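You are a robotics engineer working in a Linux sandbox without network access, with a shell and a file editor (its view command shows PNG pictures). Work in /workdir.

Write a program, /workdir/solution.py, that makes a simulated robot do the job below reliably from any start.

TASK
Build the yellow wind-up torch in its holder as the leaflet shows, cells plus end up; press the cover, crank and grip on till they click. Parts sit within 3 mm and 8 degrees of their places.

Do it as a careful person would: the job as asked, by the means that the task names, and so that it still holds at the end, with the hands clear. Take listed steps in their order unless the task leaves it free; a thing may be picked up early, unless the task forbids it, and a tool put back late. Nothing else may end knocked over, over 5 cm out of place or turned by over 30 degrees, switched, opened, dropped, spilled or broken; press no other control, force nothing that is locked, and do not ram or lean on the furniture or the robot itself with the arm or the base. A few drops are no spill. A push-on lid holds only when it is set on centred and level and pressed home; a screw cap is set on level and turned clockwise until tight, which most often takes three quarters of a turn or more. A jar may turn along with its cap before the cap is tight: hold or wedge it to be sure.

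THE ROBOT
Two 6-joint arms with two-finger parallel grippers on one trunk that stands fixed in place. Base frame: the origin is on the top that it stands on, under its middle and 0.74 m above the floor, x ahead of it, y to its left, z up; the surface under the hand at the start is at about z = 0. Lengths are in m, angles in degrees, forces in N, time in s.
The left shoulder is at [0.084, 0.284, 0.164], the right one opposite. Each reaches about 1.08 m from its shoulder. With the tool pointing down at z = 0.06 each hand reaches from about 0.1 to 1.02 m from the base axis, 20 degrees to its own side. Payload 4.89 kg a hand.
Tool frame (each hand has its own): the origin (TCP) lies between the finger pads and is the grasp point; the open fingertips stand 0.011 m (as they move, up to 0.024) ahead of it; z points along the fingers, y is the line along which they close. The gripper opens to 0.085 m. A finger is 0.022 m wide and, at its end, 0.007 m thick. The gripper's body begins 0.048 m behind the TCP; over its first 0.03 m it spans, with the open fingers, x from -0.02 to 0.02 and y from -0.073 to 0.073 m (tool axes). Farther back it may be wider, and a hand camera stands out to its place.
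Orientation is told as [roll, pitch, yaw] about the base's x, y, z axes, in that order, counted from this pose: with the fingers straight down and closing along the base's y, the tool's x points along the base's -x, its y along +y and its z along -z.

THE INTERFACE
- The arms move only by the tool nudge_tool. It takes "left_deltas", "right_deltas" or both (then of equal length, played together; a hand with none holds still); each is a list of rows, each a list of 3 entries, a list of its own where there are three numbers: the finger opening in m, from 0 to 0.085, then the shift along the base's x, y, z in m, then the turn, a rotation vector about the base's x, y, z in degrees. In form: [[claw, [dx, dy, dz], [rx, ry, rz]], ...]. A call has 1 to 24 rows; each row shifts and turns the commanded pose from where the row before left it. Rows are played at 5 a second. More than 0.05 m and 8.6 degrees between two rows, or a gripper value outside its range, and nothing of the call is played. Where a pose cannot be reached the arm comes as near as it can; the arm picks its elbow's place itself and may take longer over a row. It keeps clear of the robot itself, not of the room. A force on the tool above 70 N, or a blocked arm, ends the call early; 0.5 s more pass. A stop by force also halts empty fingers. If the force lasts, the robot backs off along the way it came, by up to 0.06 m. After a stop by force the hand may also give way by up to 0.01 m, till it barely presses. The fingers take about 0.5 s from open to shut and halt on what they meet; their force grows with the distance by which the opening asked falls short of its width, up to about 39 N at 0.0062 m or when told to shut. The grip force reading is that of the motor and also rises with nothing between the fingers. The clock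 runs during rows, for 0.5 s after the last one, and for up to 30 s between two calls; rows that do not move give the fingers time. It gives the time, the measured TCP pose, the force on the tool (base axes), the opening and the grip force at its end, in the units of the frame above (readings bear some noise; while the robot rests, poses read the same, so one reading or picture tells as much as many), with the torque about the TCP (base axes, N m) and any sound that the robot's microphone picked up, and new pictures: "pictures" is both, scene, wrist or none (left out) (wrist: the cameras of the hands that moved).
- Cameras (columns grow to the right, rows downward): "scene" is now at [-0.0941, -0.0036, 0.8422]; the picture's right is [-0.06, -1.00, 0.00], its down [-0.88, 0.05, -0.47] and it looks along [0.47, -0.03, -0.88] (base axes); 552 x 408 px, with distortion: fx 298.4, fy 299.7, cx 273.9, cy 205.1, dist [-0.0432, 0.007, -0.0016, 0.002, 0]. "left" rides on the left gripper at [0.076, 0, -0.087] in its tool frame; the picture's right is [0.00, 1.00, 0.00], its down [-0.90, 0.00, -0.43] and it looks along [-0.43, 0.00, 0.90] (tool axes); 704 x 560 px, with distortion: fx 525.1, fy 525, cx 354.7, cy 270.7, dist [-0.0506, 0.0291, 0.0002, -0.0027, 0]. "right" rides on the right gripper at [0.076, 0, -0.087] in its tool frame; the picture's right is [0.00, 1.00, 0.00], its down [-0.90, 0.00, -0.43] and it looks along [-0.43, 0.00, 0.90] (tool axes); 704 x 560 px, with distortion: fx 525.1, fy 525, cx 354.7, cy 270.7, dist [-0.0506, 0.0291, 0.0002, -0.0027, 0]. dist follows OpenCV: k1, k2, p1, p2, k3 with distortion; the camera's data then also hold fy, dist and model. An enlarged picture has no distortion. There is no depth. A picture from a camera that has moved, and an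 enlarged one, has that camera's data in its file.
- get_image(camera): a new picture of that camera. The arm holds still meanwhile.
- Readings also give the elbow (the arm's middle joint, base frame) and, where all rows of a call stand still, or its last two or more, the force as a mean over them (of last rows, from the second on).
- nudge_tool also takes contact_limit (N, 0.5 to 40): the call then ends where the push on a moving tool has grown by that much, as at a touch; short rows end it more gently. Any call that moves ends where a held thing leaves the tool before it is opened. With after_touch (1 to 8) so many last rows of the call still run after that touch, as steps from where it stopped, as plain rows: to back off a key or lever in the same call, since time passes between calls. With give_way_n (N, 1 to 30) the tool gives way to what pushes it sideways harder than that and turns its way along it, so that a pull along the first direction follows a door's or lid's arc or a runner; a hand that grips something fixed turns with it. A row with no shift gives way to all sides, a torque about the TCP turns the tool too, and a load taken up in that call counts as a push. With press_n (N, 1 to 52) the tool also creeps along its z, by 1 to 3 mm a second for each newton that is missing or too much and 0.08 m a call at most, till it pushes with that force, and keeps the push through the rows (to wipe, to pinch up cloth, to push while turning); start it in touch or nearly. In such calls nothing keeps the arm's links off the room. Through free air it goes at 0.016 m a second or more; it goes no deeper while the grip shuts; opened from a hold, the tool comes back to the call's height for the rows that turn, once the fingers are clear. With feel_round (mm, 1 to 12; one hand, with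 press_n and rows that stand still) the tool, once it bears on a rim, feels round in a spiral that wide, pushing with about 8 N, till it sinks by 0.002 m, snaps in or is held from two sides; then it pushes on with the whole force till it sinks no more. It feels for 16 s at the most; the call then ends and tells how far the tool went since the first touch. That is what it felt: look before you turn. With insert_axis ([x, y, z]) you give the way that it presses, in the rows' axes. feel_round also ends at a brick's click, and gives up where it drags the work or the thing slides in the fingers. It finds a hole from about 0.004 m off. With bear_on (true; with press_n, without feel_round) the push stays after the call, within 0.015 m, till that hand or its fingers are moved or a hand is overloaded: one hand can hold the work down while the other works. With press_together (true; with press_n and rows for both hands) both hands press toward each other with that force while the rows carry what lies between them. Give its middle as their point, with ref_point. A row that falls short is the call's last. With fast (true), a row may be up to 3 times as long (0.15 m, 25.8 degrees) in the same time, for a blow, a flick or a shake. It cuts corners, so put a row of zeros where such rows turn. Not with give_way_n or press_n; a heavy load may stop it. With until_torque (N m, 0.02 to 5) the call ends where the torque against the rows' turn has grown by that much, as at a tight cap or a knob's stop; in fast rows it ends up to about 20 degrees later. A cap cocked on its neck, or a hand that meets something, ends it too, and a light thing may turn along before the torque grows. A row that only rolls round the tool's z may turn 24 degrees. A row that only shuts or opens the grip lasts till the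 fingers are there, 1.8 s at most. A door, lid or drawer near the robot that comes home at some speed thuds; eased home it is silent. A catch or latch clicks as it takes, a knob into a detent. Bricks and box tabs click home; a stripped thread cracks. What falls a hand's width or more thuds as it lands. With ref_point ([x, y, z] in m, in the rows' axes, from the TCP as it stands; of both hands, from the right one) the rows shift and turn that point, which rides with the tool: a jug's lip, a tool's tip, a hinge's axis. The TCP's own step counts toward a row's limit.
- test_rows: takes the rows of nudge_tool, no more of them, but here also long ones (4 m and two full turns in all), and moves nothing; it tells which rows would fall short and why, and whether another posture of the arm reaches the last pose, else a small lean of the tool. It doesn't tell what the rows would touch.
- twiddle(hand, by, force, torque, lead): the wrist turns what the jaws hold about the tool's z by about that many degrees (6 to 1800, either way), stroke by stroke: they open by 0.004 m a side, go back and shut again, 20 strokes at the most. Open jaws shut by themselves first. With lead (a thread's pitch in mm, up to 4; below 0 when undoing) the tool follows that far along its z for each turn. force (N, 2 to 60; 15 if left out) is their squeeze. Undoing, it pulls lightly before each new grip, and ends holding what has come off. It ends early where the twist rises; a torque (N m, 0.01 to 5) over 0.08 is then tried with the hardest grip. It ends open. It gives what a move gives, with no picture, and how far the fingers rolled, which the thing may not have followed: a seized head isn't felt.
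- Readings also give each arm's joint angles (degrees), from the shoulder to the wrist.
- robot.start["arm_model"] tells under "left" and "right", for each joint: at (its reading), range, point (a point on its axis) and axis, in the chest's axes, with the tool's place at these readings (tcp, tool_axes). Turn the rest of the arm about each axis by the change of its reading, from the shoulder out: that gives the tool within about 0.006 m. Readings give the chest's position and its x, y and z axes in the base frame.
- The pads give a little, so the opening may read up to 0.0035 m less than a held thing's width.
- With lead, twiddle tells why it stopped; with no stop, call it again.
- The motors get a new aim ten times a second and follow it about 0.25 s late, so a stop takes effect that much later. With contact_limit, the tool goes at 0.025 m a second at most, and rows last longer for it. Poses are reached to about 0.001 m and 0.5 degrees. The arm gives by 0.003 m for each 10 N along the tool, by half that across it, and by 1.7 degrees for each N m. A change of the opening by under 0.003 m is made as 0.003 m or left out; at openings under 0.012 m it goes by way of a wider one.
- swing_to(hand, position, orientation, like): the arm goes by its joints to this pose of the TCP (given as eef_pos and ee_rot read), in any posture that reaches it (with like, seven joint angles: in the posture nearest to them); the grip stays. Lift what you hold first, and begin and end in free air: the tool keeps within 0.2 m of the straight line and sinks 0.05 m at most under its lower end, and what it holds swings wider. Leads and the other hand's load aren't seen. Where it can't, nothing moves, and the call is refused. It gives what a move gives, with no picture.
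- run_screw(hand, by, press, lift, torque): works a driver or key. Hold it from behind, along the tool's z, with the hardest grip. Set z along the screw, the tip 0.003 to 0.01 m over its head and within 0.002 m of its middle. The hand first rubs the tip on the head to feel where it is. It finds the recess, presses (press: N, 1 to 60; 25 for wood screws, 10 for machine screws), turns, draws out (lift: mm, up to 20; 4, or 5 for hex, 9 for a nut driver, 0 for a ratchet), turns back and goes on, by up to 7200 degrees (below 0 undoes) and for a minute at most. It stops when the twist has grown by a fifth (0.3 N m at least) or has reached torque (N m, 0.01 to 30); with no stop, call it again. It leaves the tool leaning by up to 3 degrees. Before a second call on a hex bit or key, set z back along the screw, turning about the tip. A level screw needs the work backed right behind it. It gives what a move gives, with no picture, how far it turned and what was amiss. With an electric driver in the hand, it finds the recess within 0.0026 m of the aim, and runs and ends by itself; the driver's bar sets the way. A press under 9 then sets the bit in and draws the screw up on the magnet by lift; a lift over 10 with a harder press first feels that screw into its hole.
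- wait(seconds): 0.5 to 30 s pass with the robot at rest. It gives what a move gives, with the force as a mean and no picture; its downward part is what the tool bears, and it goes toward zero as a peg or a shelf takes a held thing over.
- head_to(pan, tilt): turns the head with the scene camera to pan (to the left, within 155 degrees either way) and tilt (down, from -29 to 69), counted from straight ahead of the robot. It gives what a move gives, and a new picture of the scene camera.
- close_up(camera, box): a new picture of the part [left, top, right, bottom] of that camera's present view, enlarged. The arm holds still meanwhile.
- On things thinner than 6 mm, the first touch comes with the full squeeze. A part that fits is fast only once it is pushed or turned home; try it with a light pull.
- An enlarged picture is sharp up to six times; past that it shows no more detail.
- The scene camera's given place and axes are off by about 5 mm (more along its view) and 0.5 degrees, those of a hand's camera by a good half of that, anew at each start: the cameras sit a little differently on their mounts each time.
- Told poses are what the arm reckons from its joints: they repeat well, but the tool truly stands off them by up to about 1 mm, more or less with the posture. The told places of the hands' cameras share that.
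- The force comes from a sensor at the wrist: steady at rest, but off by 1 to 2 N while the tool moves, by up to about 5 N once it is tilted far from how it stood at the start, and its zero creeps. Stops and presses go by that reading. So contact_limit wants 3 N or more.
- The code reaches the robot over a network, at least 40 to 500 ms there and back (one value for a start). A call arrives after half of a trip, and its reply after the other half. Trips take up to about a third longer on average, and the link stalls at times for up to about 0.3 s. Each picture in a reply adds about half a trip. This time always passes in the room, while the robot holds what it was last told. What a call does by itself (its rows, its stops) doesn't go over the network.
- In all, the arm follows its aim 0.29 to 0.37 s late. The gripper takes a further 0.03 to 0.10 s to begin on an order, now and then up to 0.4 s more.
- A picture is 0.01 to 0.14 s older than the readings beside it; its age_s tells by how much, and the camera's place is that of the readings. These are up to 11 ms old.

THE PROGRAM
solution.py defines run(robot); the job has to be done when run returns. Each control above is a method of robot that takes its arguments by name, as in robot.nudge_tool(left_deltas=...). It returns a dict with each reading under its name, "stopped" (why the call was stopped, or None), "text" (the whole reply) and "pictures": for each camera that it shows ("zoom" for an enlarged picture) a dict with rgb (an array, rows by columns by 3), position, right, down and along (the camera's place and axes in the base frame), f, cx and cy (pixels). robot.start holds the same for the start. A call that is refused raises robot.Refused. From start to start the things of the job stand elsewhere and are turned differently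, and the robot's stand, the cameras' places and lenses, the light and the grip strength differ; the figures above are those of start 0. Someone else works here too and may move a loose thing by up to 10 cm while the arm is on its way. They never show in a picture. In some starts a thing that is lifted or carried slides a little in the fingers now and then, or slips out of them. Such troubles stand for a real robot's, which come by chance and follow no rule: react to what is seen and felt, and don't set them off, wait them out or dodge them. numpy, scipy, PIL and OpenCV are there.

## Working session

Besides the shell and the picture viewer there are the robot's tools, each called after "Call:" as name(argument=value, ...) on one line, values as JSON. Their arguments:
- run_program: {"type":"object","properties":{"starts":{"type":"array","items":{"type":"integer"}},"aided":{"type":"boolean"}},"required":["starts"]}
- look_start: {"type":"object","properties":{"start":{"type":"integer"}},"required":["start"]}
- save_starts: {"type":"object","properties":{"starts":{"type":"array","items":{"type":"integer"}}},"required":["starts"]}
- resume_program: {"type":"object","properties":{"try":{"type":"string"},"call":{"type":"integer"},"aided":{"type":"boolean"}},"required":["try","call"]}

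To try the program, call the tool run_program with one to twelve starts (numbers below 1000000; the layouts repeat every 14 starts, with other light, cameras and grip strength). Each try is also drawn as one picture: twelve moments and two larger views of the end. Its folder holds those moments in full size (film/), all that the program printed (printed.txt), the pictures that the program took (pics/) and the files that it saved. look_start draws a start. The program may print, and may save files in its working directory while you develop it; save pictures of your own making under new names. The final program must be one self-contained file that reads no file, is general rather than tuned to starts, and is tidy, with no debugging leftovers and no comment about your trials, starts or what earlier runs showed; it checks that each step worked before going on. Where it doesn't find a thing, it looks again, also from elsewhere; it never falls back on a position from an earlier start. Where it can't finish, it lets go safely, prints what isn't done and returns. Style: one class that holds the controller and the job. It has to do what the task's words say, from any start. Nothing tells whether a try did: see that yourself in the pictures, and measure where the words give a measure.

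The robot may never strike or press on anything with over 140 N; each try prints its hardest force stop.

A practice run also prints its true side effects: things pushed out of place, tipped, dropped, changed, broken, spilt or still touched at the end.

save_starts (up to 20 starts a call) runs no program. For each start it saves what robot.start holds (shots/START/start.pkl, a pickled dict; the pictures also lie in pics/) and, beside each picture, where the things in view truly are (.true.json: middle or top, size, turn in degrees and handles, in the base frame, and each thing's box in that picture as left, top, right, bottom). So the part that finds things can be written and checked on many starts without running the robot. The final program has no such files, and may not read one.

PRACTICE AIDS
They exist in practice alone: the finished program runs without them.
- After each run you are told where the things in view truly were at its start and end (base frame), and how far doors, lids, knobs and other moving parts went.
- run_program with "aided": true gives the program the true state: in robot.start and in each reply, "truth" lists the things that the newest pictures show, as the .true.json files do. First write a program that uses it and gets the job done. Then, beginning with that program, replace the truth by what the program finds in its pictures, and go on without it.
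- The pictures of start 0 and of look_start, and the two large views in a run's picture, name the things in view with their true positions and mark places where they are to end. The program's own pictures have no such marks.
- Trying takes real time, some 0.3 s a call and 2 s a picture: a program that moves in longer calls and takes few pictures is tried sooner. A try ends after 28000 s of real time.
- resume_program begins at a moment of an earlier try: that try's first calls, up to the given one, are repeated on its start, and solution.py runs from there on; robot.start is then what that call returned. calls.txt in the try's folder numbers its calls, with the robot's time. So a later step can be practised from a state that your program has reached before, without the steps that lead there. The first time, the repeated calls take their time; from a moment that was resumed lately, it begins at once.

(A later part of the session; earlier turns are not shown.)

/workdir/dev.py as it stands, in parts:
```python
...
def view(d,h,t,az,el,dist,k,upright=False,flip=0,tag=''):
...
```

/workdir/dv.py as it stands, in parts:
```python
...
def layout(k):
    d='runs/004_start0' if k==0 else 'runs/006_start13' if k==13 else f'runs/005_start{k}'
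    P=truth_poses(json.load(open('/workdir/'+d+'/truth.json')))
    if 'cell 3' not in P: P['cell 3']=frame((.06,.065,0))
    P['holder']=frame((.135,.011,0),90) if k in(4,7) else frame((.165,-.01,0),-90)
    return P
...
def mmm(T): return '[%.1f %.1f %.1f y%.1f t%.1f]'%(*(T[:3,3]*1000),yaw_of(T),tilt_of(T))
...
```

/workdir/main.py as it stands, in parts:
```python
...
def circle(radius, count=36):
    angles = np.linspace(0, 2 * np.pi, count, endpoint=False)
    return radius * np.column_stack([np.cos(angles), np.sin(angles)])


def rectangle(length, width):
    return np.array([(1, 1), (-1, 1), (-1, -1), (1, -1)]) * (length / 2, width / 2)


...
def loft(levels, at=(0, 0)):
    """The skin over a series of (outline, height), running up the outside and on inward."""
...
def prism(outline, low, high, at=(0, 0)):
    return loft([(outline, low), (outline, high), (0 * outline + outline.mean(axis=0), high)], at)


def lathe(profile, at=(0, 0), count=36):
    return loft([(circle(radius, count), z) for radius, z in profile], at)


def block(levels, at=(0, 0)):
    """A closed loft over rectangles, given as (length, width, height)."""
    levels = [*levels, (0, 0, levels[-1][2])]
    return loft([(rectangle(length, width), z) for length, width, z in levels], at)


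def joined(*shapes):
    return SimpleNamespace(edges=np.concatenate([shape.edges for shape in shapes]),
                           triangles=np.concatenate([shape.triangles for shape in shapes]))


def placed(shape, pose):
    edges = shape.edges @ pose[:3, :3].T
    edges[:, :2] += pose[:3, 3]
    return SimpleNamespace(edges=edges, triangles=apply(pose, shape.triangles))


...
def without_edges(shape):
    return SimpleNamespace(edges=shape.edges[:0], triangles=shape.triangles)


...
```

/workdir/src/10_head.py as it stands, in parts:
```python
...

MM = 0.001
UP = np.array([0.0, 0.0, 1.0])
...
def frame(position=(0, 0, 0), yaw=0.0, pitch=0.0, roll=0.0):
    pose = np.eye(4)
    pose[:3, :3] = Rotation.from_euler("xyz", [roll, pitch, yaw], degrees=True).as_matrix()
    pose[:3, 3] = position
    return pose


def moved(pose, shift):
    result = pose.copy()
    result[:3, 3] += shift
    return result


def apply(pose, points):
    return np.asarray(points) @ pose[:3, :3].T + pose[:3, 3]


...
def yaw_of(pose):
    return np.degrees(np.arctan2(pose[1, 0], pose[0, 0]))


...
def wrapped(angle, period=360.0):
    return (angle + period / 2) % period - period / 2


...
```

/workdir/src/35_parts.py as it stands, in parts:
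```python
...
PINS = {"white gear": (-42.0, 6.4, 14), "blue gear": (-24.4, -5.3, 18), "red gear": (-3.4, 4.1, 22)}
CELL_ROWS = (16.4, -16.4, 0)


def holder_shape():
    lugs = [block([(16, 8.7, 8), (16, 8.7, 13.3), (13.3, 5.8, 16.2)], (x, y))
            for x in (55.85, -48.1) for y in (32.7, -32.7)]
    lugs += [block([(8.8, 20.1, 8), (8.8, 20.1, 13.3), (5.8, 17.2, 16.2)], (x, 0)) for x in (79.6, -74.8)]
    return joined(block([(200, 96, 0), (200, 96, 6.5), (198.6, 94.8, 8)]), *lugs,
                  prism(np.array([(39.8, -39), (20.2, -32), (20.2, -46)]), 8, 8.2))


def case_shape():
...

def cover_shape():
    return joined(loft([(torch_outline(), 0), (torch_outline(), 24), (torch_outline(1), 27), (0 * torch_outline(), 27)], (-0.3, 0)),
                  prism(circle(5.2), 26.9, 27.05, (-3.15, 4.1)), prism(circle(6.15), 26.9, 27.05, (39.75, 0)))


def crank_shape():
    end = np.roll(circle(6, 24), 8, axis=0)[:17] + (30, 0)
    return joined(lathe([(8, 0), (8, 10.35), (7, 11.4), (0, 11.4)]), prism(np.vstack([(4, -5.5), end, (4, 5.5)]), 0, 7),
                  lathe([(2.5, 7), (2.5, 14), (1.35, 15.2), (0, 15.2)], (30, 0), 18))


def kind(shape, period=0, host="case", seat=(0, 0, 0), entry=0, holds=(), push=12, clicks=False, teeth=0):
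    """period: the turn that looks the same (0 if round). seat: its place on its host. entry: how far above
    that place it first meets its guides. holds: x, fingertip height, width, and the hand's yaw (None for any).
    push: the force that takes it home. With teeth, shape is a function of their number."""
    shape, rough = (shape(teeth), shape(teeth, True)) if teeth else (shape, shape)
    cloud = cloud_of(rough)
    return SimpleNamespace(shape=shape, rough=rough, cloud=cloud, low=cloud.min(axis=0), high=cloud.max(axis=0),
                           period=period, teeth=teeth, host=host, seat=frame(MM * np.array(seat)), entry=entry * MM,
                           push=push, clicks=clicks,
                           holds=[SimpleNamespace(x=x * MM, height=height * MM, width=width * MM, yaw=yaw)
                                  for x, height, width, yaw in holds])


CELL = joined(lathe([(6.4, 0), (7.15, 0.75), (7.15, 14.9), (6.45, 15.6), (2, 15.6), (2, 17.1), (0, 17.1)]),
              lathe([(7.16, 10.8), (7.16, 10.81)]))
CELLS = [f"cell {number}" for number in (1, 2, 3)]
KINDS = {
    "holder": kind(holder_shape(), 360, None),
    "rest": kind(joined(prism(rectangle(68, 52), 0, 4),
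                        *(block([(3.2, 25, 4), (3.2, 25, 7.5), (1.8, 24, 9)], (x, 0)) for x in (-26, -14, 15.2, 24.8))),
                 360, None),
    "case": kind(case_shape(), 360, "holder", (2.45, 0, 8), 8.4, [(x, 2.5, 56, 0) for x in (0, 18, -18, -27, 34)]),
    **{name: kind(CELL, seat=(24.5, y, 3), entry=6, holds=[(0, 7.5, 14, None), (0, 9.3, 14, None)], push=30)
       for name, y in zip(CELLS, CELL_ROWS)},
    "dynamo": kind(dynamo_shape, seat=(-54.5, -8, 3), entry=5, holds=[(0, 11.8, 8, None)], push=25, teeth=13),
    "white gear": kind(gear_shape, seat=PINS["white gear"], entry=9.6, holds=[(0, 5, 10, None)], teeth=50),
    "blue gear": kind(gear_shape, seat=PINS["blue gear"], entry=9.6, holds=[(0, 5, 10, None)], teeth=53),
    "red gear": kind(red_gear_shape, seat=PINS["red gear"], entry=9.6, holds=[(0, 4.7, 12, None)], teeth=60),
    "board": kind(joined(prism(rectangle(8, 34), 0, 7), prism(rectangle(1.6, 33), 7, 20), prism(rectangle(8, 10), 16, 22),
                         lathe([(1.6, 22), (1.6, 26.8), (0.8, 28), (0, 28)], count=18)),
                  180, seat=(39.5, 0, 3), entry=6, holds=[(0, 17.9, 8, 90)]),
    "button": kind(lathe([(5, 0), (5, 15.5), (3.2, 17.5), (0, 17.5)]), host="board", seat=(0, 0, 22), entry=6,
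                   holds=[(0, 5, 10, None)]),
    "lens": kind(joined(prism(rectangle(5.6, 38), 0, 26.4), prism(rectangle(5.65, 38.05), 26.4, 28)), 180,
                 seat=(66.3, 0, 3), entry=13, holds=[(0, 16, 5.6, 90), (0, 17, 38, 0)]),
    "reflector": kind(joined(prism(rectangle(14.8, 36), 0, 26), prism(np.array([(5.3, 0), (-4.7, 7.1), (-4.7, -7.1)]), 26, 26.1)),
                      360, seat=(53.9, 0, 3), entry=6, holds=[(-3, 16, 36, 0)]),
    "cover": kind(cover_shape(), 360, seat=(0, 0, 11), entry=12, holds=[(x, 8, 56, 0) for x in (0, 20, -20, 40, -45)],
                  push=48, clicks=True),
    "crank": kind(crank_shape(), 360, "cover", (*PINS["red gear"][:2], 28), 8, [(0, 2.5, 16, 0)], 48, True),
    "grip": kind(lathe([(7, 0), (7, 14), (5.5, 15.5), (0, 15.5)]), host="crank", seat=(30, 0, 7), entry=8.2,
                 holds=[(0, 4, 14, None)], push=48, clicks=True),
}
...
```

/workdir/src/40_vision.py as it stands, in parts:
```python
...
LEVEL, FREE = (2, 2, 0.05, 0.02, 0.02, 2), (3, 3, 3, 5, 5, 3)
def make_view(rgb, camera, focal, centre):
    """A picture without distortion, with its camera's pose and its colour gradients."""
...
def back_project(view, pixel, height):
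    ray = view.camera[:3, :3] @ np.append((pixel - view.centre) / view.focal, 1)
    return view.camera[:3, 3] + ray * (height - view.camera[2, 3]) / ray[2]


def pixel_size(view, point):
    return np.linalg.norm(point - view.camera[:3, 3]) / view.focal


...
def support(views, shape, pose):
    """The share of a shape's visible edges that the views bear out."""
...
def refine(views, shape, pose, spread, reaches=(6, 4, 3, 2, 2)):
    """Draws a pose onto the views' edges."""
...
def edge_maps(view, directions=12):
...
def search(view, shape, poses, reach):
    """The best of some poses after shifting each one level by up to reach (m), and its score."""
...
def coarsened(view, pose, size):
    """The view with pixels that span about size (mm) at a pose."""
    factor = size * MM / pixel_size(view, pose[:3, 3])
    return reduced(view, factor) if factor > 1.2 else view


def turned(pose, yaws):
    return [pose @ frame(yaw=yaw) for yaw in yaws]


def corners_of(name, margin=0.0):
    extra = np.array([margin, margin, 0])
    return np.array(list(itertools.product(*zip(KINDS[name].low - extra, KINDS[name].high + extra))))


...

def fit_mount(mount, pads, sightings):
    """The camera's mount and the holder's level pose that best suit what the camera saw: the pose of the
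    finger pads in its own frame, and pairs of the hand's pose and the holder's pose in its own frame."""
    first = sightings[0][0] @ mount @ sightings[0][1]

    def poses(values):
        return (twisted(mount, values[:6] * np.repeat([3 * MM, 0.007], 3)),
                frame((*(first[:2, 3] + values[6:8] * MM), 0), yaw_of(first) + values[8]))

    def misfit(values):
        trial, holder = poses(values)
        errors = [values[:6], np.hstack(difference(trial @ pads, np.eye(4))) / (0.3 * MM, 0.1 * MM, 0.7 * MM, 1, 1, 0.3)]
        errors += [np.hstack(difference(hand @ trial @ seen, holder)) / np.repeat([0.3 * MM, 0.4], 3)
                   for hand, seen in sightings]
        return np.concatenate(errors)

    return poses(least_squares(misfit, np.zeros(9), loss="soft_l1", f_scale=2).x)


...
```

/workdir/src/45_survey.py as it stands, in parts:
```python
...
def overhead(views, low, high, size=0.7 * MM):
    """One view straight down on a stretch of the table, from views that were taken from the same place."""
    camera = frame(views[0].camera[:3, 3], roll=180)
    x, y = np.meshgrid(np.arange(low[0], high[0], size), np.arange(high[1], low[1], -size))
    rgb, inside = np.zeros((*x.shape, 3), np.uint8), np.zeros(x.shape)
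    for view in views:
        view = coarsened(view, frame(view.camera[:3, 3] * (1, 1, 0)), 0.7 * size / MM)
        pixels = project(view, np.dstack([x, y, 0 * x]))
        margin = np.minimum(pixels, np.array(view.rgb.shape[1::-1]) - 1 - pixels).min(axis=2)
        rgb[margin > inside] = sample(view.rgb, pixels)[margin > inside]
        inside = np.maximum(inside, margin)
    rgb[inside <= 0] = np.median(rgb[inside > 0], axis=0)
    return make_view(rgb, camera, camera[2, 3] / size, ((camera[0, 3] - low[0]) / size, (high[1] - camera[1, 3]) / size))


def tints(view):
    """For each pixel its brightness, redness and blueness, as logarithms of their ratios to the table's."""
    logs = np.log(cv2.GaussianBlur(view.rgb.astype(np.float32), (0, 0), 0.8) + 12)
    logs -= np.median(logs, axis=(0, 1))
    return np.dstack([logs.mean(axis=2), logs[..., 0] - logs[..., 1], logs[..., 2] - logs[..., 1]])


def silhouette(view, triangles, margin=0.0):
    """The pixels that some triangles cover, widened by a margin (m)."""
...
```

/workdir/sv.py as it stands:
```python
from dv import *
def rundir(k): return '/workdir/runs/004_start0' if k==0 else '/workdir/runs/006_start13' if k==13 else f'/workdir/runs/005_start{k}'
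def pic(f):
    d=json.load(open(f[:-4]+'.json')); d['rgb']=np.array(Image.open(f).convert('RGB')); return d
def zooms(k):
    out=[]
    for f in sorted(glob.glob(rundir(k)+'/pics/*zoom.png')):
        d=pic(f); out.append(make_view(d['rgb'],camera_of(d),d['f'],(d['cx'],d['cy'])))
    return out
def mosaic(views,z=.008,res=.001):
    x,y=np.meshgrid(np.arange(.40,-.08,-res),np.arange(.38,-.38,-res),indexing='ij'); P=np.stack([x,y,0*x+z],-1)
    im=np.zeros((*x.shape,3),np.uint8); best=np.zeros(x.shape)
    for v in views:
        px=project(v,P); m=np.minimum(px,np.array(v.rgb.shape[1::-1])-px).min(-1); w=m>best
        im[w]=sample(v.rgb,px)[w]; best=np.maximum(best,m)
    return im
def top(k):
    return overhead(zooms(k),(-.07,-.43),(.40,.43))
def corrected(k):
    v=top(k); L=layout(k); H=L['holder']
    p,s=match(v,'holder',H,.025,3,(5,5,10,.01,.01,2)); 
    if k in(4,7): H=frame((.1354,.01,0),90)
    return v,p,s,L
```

```bash
cd /workdir; python - <<'EOF'
p='src/40_vision.py'; s=open(p).read()
old=s[s.index('def corners_of'):s.index('def fit_mount')]
new='''def corners_of(entry, margin=0.0):
    extra = np.array([margin, margin, 0])
    return np.array(list(itertools.product(*zip(entry.low - extra, entry.high + extra))))


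def turns_of(entry, limit, spacing=1.5 * MM):
    """Yaws within a limit, so close together that the thing's ends move by about the spacing."""
    if not entry.period:
        return [0.0]
    step = np.degrees(spacing / np.abs(corners_of(entry)[:, :2]).max())
    return step * np.arange(-round(limit / step), round(limit / step) + 1)


def settle(view, entry, pose, spread):
    """From a pose that is right to a millimetre or so to the exact one, and how well that fits."""
    medium = coarsened(view, pose, 0.22)
    toothed = entry.teeth and pixel_size(view, pose[:3, 3]) < 0.3 * MM
    shape, phases = (entry.shape, np.arange(-3, 3) * 60 / entry.teeth) if toothed else (entry.rough, [0])
    spread = np.array(spread) * (1, 1, 1, 1, 1, bool(entry.period or toothed))
    pose = search(medium, shape, turned(pose, phases), 1.5 * MM)[0]
    pose = refine([medium], shape, pose, spread, (3,) if toothed else (5, 4, 3))
    pose = search(view, shape, [pose], 0.5 * MM)[0]
    pose = refine([view], shape, pose, spread, (4, 3, 2, 2))
    return pose, support([medium], shape, pose)


def match(view, entry, pose, reach, turn, spread=LEVEL):
    """Finds a thing within reach (m) and turn (degrees) of a pose; gives its pose and how well that fits."""
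    pose = search(coarsened(view, pose, 0.5), entry.rough, turned(pose, turns_of(entry, turn)), reach)[0]
    return settle(view, entry, pose, spread)


'''
open(p,'w').write(s.replace(old,new))
p='src/45_survey.py'; s=open(p).read()
s=s.replace('''    return make_view(rgb, camera, camera[2, 3] / size, ((camera[0, 3] - low[0]) / size, (high[1] - camera[1, 3]) / size))


def tints(view):
    """For each pixel its brightness, redness and blueness, as logarithms of their ratios to the table's."""
    logs = np.log(cv2.GaussianBlur(view.rgb.astype(np.float32), (0, 0), 0.8) + 12)
    logs -= np.median(logs, axis=(0, 1))
    return np.dstack([logs.mean(axis=2), logs[..., 0] - logs[..., 1], logs[..., 2] - logs[..., 1]])
''','''    view = make_view(rgb, camera, camera[2, 3] / size, ((camera[0, 3] - low[0]) / size, (high[1] - camera[1, 3]) / size))
    logs = np.log(cv2.GaussianBlur(rgb.astype(np.float32), (0, 0), 0.8) + 12)
    logs -= np.median(logs[inside > 0], axis=0)
    view.tints = np.dstack([logs.mean(axis=2), logs[..., 0] - logs[..., 1], logs[..., 2] - logs[..., 1]])
    view.free = ndimage.binary_erosion(inside > 0, iterations=3)
    return view
''').replace('''    """One view straight down on a stretch of the table, from views that were taken from the same place."""''','''    """One view straight down on a stretch of the table, from views that were taken from the same place.
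    Its tints are brightness, redness and blueness, as logarithms of their ratios to the table's."""''')
s=s.replace('rgb[inside <= 0] = np.median(rgb[inside > 0], axis=0)','rgb[inside <= 0] = np.median(rgb[inside > 0], axis=0)')
s+='''def hide(view, triangles, margin):
    """Marks something as known: it may hide other things, and none of them is looked for there."""
    view.hidden = [*view.hidden, triangles]
    view.free &= ~silhouette(view, triangles, margin)


def likeness(view, entry):
    return np.exp(-(((view.tints - entry.tint[0]) / entry.tint[1]) ** 2).sum(axis=2) / 2)


def guesses(view, entry, count=6):
    """Rough poses of a thing at the spots of an overhead view where its colour is strongest."""
    length, middle = (entry.high - entry.low)[:2].max(), (entry.high + entry.low) / 2
    span = length * view.focal / view.camera[2, 3]
    cue = likeness(view, entry) * view.free
    if entry.tint[0][1:] @ entry.tint[0][1:] < 0.02:
        cue *= cv2.dilate(edge_maps(view).max(axis=0), np.ones((5, 5))) ** 3
    cue = cv2.GaussianBlur(cue, (0, 0), span / 4)
    peaks = np.argwhere((cue == ndimage.maximum_filter(cue, int(0.7 * span))) & (cue > 0.03))
    for peak in sorted(peaks, key=lambda peak: -cue[tuple(peak)])[:count]:
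        spot = frame(back_project(view, peak[::-1], middle[2]) * (1, 1, 0))
        yaws = turns_of(entry, entry.period / 2, max(1.5 * MM, length / 45))
        poses = [pose @ frame(-middle * (1, 1, 0)) for pose in turned(spot, yaws)]
        yield search(coarsened(view, spot, length / MM / 70), entry.rough, poses, length / 4 + 4 * MM)[0]


def recognise(view, entry, poses, spread=LEVEL):
    """The first of some rough poses, made exact, at which a thing's edges and colour are there; else None."""
    half_turn = frame((entry.low + entry.high) * (1, 1, 0), 180)
    for pose in poses:
        ways = [pose, pose @ half_turn] if entry.period == 360 else [pose]
        pose, score = max((match(view, entry, way, 4 * MM, 3, spread) for way in ways), key=lambda fit: fit[1])
        covered = silhouette(view, apply(pose, entry.rough.triangles))
        seen = covered & view.free
        if DEBUG: print('      ', mmm(pose), '%.2f' % score, '%.2f' % (seen.sum() / max(1, covered.sum())), '%.2f' % likeness(view, entry)[seen].mean() if seen.any() else 0)
        if seen.sum() > 0.2 * covered.sum() and score > 0.45 and likeness(view, entry)[seen].mean() > 0.3:
            return pose
    return None


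'''
open(p,'w').write(s)
p='src/35_parts.py'; s=open(p).read()
s=s.replace('def kind(shape, period=0,','def kind(shape, tint=GREY, period=0,').replace("shape=shape, rough=rough, cloud","shape=shape, rough=rough, tint=np.array(tint), cloud")
s=s.replace('CELL_ROWS = (16.4, -16.4, 0)\n','''CELL_ROWS = (16.4, -16.4, 0)

# Tints: brightness, redness and blueness beside the table's, and how much each of them varies.
GREY, PALE = ((-0.1, 0.05, -0.03), (0.45, 0.07, 0.07)), ((0.3, 0.07, -0.05), (0.3, 0.08, 0.08))
WHITE, BLACK = ((0.42, 0.08, -0.05), (0.2, 0.07, 0.07)), ((-0.75, 0.05, -0.03), (0.3, 0.12, 0.12))
RED, YELLOW = ((-0.3, 0.78, -0.1), (0.45, 0.25, 0.15)), ((0, 0.26, -1), (0.45, 0.15, 0.3))
BLUE, TEAL = ((-0.1, -0.26, 0.4), (0.4, 0.12, 0.15)), ((-0.17, -0.22, 0.06), (0.3, 0.08, 0.08))
''')
old=s[s.index('KINDS = {'):s.index('STEPS =')]
new='''KINDS = {
    "holder": kind(holder_shape(), TEAL, 360, None),
    "rest": kind(rest_shape(), PALE, 180, None),
    "case": kind(case_shape(), GREY, 360, "holder", (2.45, 0, 8), 8.4, [(x, 2.5, 56, 0) for x in (0, 18, -18, -27, 34)]),
    **{name: kind(CELL, PALE, seat=(24.5, y, 3), entry=6, holds=[(0, 7.5, 14, None), (0, 9.3, 14, None)], push=30)
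       for name, y in zip(CELLS, CELL_ROWS)},
    "dynamo": kind(dynamo_shape, PALE, seat=(-54.5, -8, 3), entry=5, holds=[(0, 11.8, 8, None)], push=25, teeth=13),
    "white gear": kind(gear_shape, WHITE, seat=PINS["white gear"], entry=9.6, holds=[(0, 5, 10, None)], teeth=50),
    "blue gear": kind(gear_shape, BLUE, seat=PINS["blue gear"], entry=9.6, holds=[(0, 5, 10, None)], teeth=53),
    "red gear": kind(red_gear_shape, RED, seat=PINS["red gear"], entry=9.6, holds=[(0, 4.7, 12, None)], teeth=60),
    "board": kind(board_shape(), BLACK, 180, seat=(39.5, 0, 3), entry=6, holds=[(0, 17.9, 8, 90)]),
    "button": kind(lathe([(5, 0), (5, 15.5), (3.2, 17.5), (0, 17.5)]), RED, host="board", seat=(0, 0, 22), entry=6,
                   holds=[(0, 5, 10, None)]),
    "lens": kind(joined(prism(rectangle(5.6, 38), 0, 26.4), prism(rectangle(5.65, 38.05), 26.4, 28)), PALE, 180,
                 seat=(66.3, 0, 3), entry=13, holds=[(0, 16, 5.6, 90), (0, 17, 38, 0)]),
    "reflector": kind(reflector_shape(), GREY, 360, seat=(53.9, 0, 3), entry=6, holds=[(-3, 16, 36, 0)]),
    "cover": kind(cover_shape(), YELLOW, 360, seat=(0, 0, 11), entry=12,
                  holds=[(x, 8, 56, 0) for x in (0, 20, -20, 40, -45)], push=48, clicks=True),
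    "crank": kind(crank_shape(), BLACK, 360, "cover", (*PINS["red gear"][:2], 28), 8, [(0, 2.5, 16, 0)], 48, True),
    "grip": kind(lathe([(7, 0), (7, 14), (5.5, 15.5), (0, 15.5)]), YELLOW, host="crank", seat=(30, 0, 7), entry=8.2,
                 holds=[(0, 4, 14, None)], push=48, clicks=True),
}
SLOTS = [frame((0.02, 0, 0.004)), frame((-0.02, 0, 0.004))]
LOOKING_ORDER = ["cover", "case", "rest", "board", "lens", "red gear", "blue gear", "white gear", "crank", "reflector",
                 "dynamo", "grip", "button", *CELLS]
'''
s=s.replace(old,new).replace('def cover_shape','''def rest_shape():
    ribs = [block([(3.2, 25, 4), (3.2, 25, 7.5), (1.8, 24, 9)], (x, 0)) for x in (-25.4, -14.6, 14.6, 25.4)]
    return joined(prism(rectangle(68, 52), 0, 4), without_edges(joined(*ribs)))


def board_shape():
    return joined(prism(rectangle(8, 34), 0, 7), prism(rectangle(1.6, 33), 7, 20), prism(rectangle(8, 10), 16, 22),
                  lathe([(1.6, 22), (1.6, 26.8), (0.8, 28), (0, 28)], count=18))


def reflector_shape():
    return joined(prism(rectangle(14.8, 36), 0, 26), prism(np.array([(5.3, 0), (-4.7, 7.1), (-4.7, -7.1)]), 26, 26.1))


def cover_shape''')
s+='''

# What stands in the scene camera's way, and the lower part of the leaflet, which leans back along its x.
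ROBOT_SHAPE = joined(lathe([(50, 0), (50, 55), (0, 55)]), prism(rectangle(174, 53), 86, 106, (-18, 0)),
                     loft([(circle(19), 100), (circle(19) + (-113, 0), 700)]),
                     *(lathe([(76, 0), (76, 30), (62, 60), (62, 240), (0, 240)], (60, y)) for y in (-420, 420)))
LEAFLET_LEAN = 33
LEAFLET = placed(prism(rectangle(2, 420), 0, 315, (1, 0)), frame(pitch=LEAFLET_LEAN))
'''
open(p,'w').write(s)
EOF
sed -i 's/^MM = 0.001/DEBUG = False\nMM = 0.001/' src/10_head.py; sh build.sh
cat > tmp/s2.py <<'EOF'
import sys; sys.path.insert(0,'/workdir')
import fitdev
from sv import *
fitdev.DEBUG=len(sys.argv)>1
for k in [int(a) for a in sys.argv[1:]] or range(14):
    t=time.time(); Z=zooms(k); L=layout(k); v=overhead(Z,(-.07,-.43),(.40,.43))
    E=KINDS['holder']; H=recognise(v,E,guesses(v,E),(3,3,8,.02,.02,2))
    c,sc=match(v,KINDS['cover'],moved(L['cover'],H[:3,3]*(0,0,1)),.025,3,LEVEL); d=c[:3,3]-L['cover'][:3,3]; d[2]=H[2,3]
    v.camera=moved(v.camera,-d); H=moved(H,-d)
    hide(v,ROBOT_SHAPE.triangles,.004); hide(v,apply(H,E.rough.triangles),.002); P={}; o=[]
    for n in LOOKING_ORDER:
        E=KINDS[n]
        if fitdev.DEBUG: print(n)
        first=[P['rest']@s for s in SLOTS] if n in('board','lens') and 'rest' in P else []
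        p=recognise(v,E,itertools.chain(first,guesses(v,E)))
        if p is None: o.append(n+' MISSING'); continue
        P[n]=p
        if n!='rest': hide(v,apply(p,E.rough.triangles),.002)
        if n=='lens': hide(v,apply(P['rest'],KINDS['rest'].rough.triangles),.002)
        T=min([L[m] for m in L if m[:4]==n[:4]],key=lambda T:np.linalg.norm(T[:2,3]-p[:2,3])); e=np.linalg.norm(T[:2,3]-p[:2,3])*1000; dy=wrapped(yaw_of(p)-yaw_of(T),E.period) if E.period else 0
        if e>3 or abs(dy)>3: o.append(f'{n} {e:.0f}mm {dy:.0f}deg')
    print(k,mmm(H),'%.0fs'%(time.time()-t),o)
EOF
OMP_NUM_THREADS=1 python tmp/s2.py
```

```text
0 [167.0 -10.2 0.0 y-90.3 t0.0] 13s ['case 3mm -0deg', 'red gear 3mm 0deg', 'dynamo MISSING']
1 [164.8 -9.6 0.0 y-90.0 t0.0] 15s ['board MISSING', 'dynamo MISSING']
2 [167.9 -8.7 0.0 y-90.4 t0.0] 14s ['case 5mm -1deg', 'board MISSING', 'red gear 6mm 0deg', 'blue gear 5mm 0deg', 'white gear 6mm 0deg', 'dynamo MISSING', 'cell 1 5mm 0deg', 'cell 2 4mm 0deg', 'cell 3 5mm 0deg']
3 [164.3 -10.5 0.0 y-89.6 t0.0] 13s ['red gear 4mm 0deg', 'dynamo MISSING']
4 [134.4 8.7 0.0 y89.7 t0.0] 16s ['board MISSING', 'red gear 4mm 0deg', 'blue gear 3mm 0deg', 'white gear 4mm 0deg', 'cell 1 MISSING', 'cell 2 MISSING', 'cell 3 MISSING']
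5 [165.1 -10.8 0.0 y-89.7 t0.0] 16s ['board MISSING', 'red gear 3mm 0deg']
6 [167.1 -9.0 0.0 y-90.5 t0.0] 13s ['case 4mm -1deg', 'board 549mm 56deg', 'red gear 5mm 0deg', 'blue gear 4mm 0deg', 'white gear 4mm 0deg', 'dynamo MISSING', 'cell 2 3mm 0deg']
7 [135.0 9.0 0.0 y89.9 t0.0] 12s []
8 [162.4 -9.3 0.0 y-89.4 t0.0] 12s ['case 5mm 0deg', 'red gear 6mm 0deg', 'blue gear 4mm 0deg', 'white gear 4mm 0deg', 'dynamo 542mm 0deg', 'cell 1 5mm 0deg', 'cell 2 3mm 0deg', 'cell 3 3mm 0deg']
9 [166.7 -15.7 0.0 y-89.9 t0.0] 13s ['case 7mm 0deg', 'rest 5mm 0deg', 'board 4mm -0deg', 'lens 5mm -0deg', 'red gear 8mm 0deg', 'blue gear 6mm 0deg', 'white gear 7mm 0deg', 'crank 3mm 0deg', 'reflector 3mm 0deg', 'dynamo MISSING', 'grip 4mm 0deg', 'cell 1 8mm 0deg', 'cell 2 5mm 0deg', 'cell 3 6mm 0deg']
10 [163.1 -10.3 0.0 y-89.3 t0.0] 14s ['board MISSING', 'red gear 4mm 0deg', 'blue gear 4mm 0deg', 'white gear 5mm 0deg', 'dynamo 4mm 0deg', 'cell 1 3mm 0deg', 'cell 2 4mm 0deg', 'cell 3 4mm 0deg']
11 [164.6 -9.8 0.0 y-89.8 t0.0] 16s ['board MISSING', 'dynamo MISSING']
12 [164.9 -9.5 0.0 y-89.9 t0.0] 16s ['board MISSING', 'dynamo MISSING', 'cell 3 MISSING']
13 [163.9 -9.2 0.0 y-90.0 t0.0] 12s []
```

```bash
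cd /workdir; ls; wc -l src/*.py; cat build.sh
```

```text
__pycache__
ba.py
build.sh
dev.py
dv.py
fitdev.py
geo.py
kin.py
main.py
mont.py
pics
runs
shots
solution.py
src
start0
sv.py
tmp
vm.py
   63 src/10_head.py
  153 src/20_arm.py
  113 src/30_shapes.py
  131 src/35_parts.py
  259 src/40_vision.py
   71 src/45_survey.py
  252 src/60_motion.py
   48 src/70_seeing.py
   71 src/80_job.py
 1161 total
cat src/*.py > main.py
```

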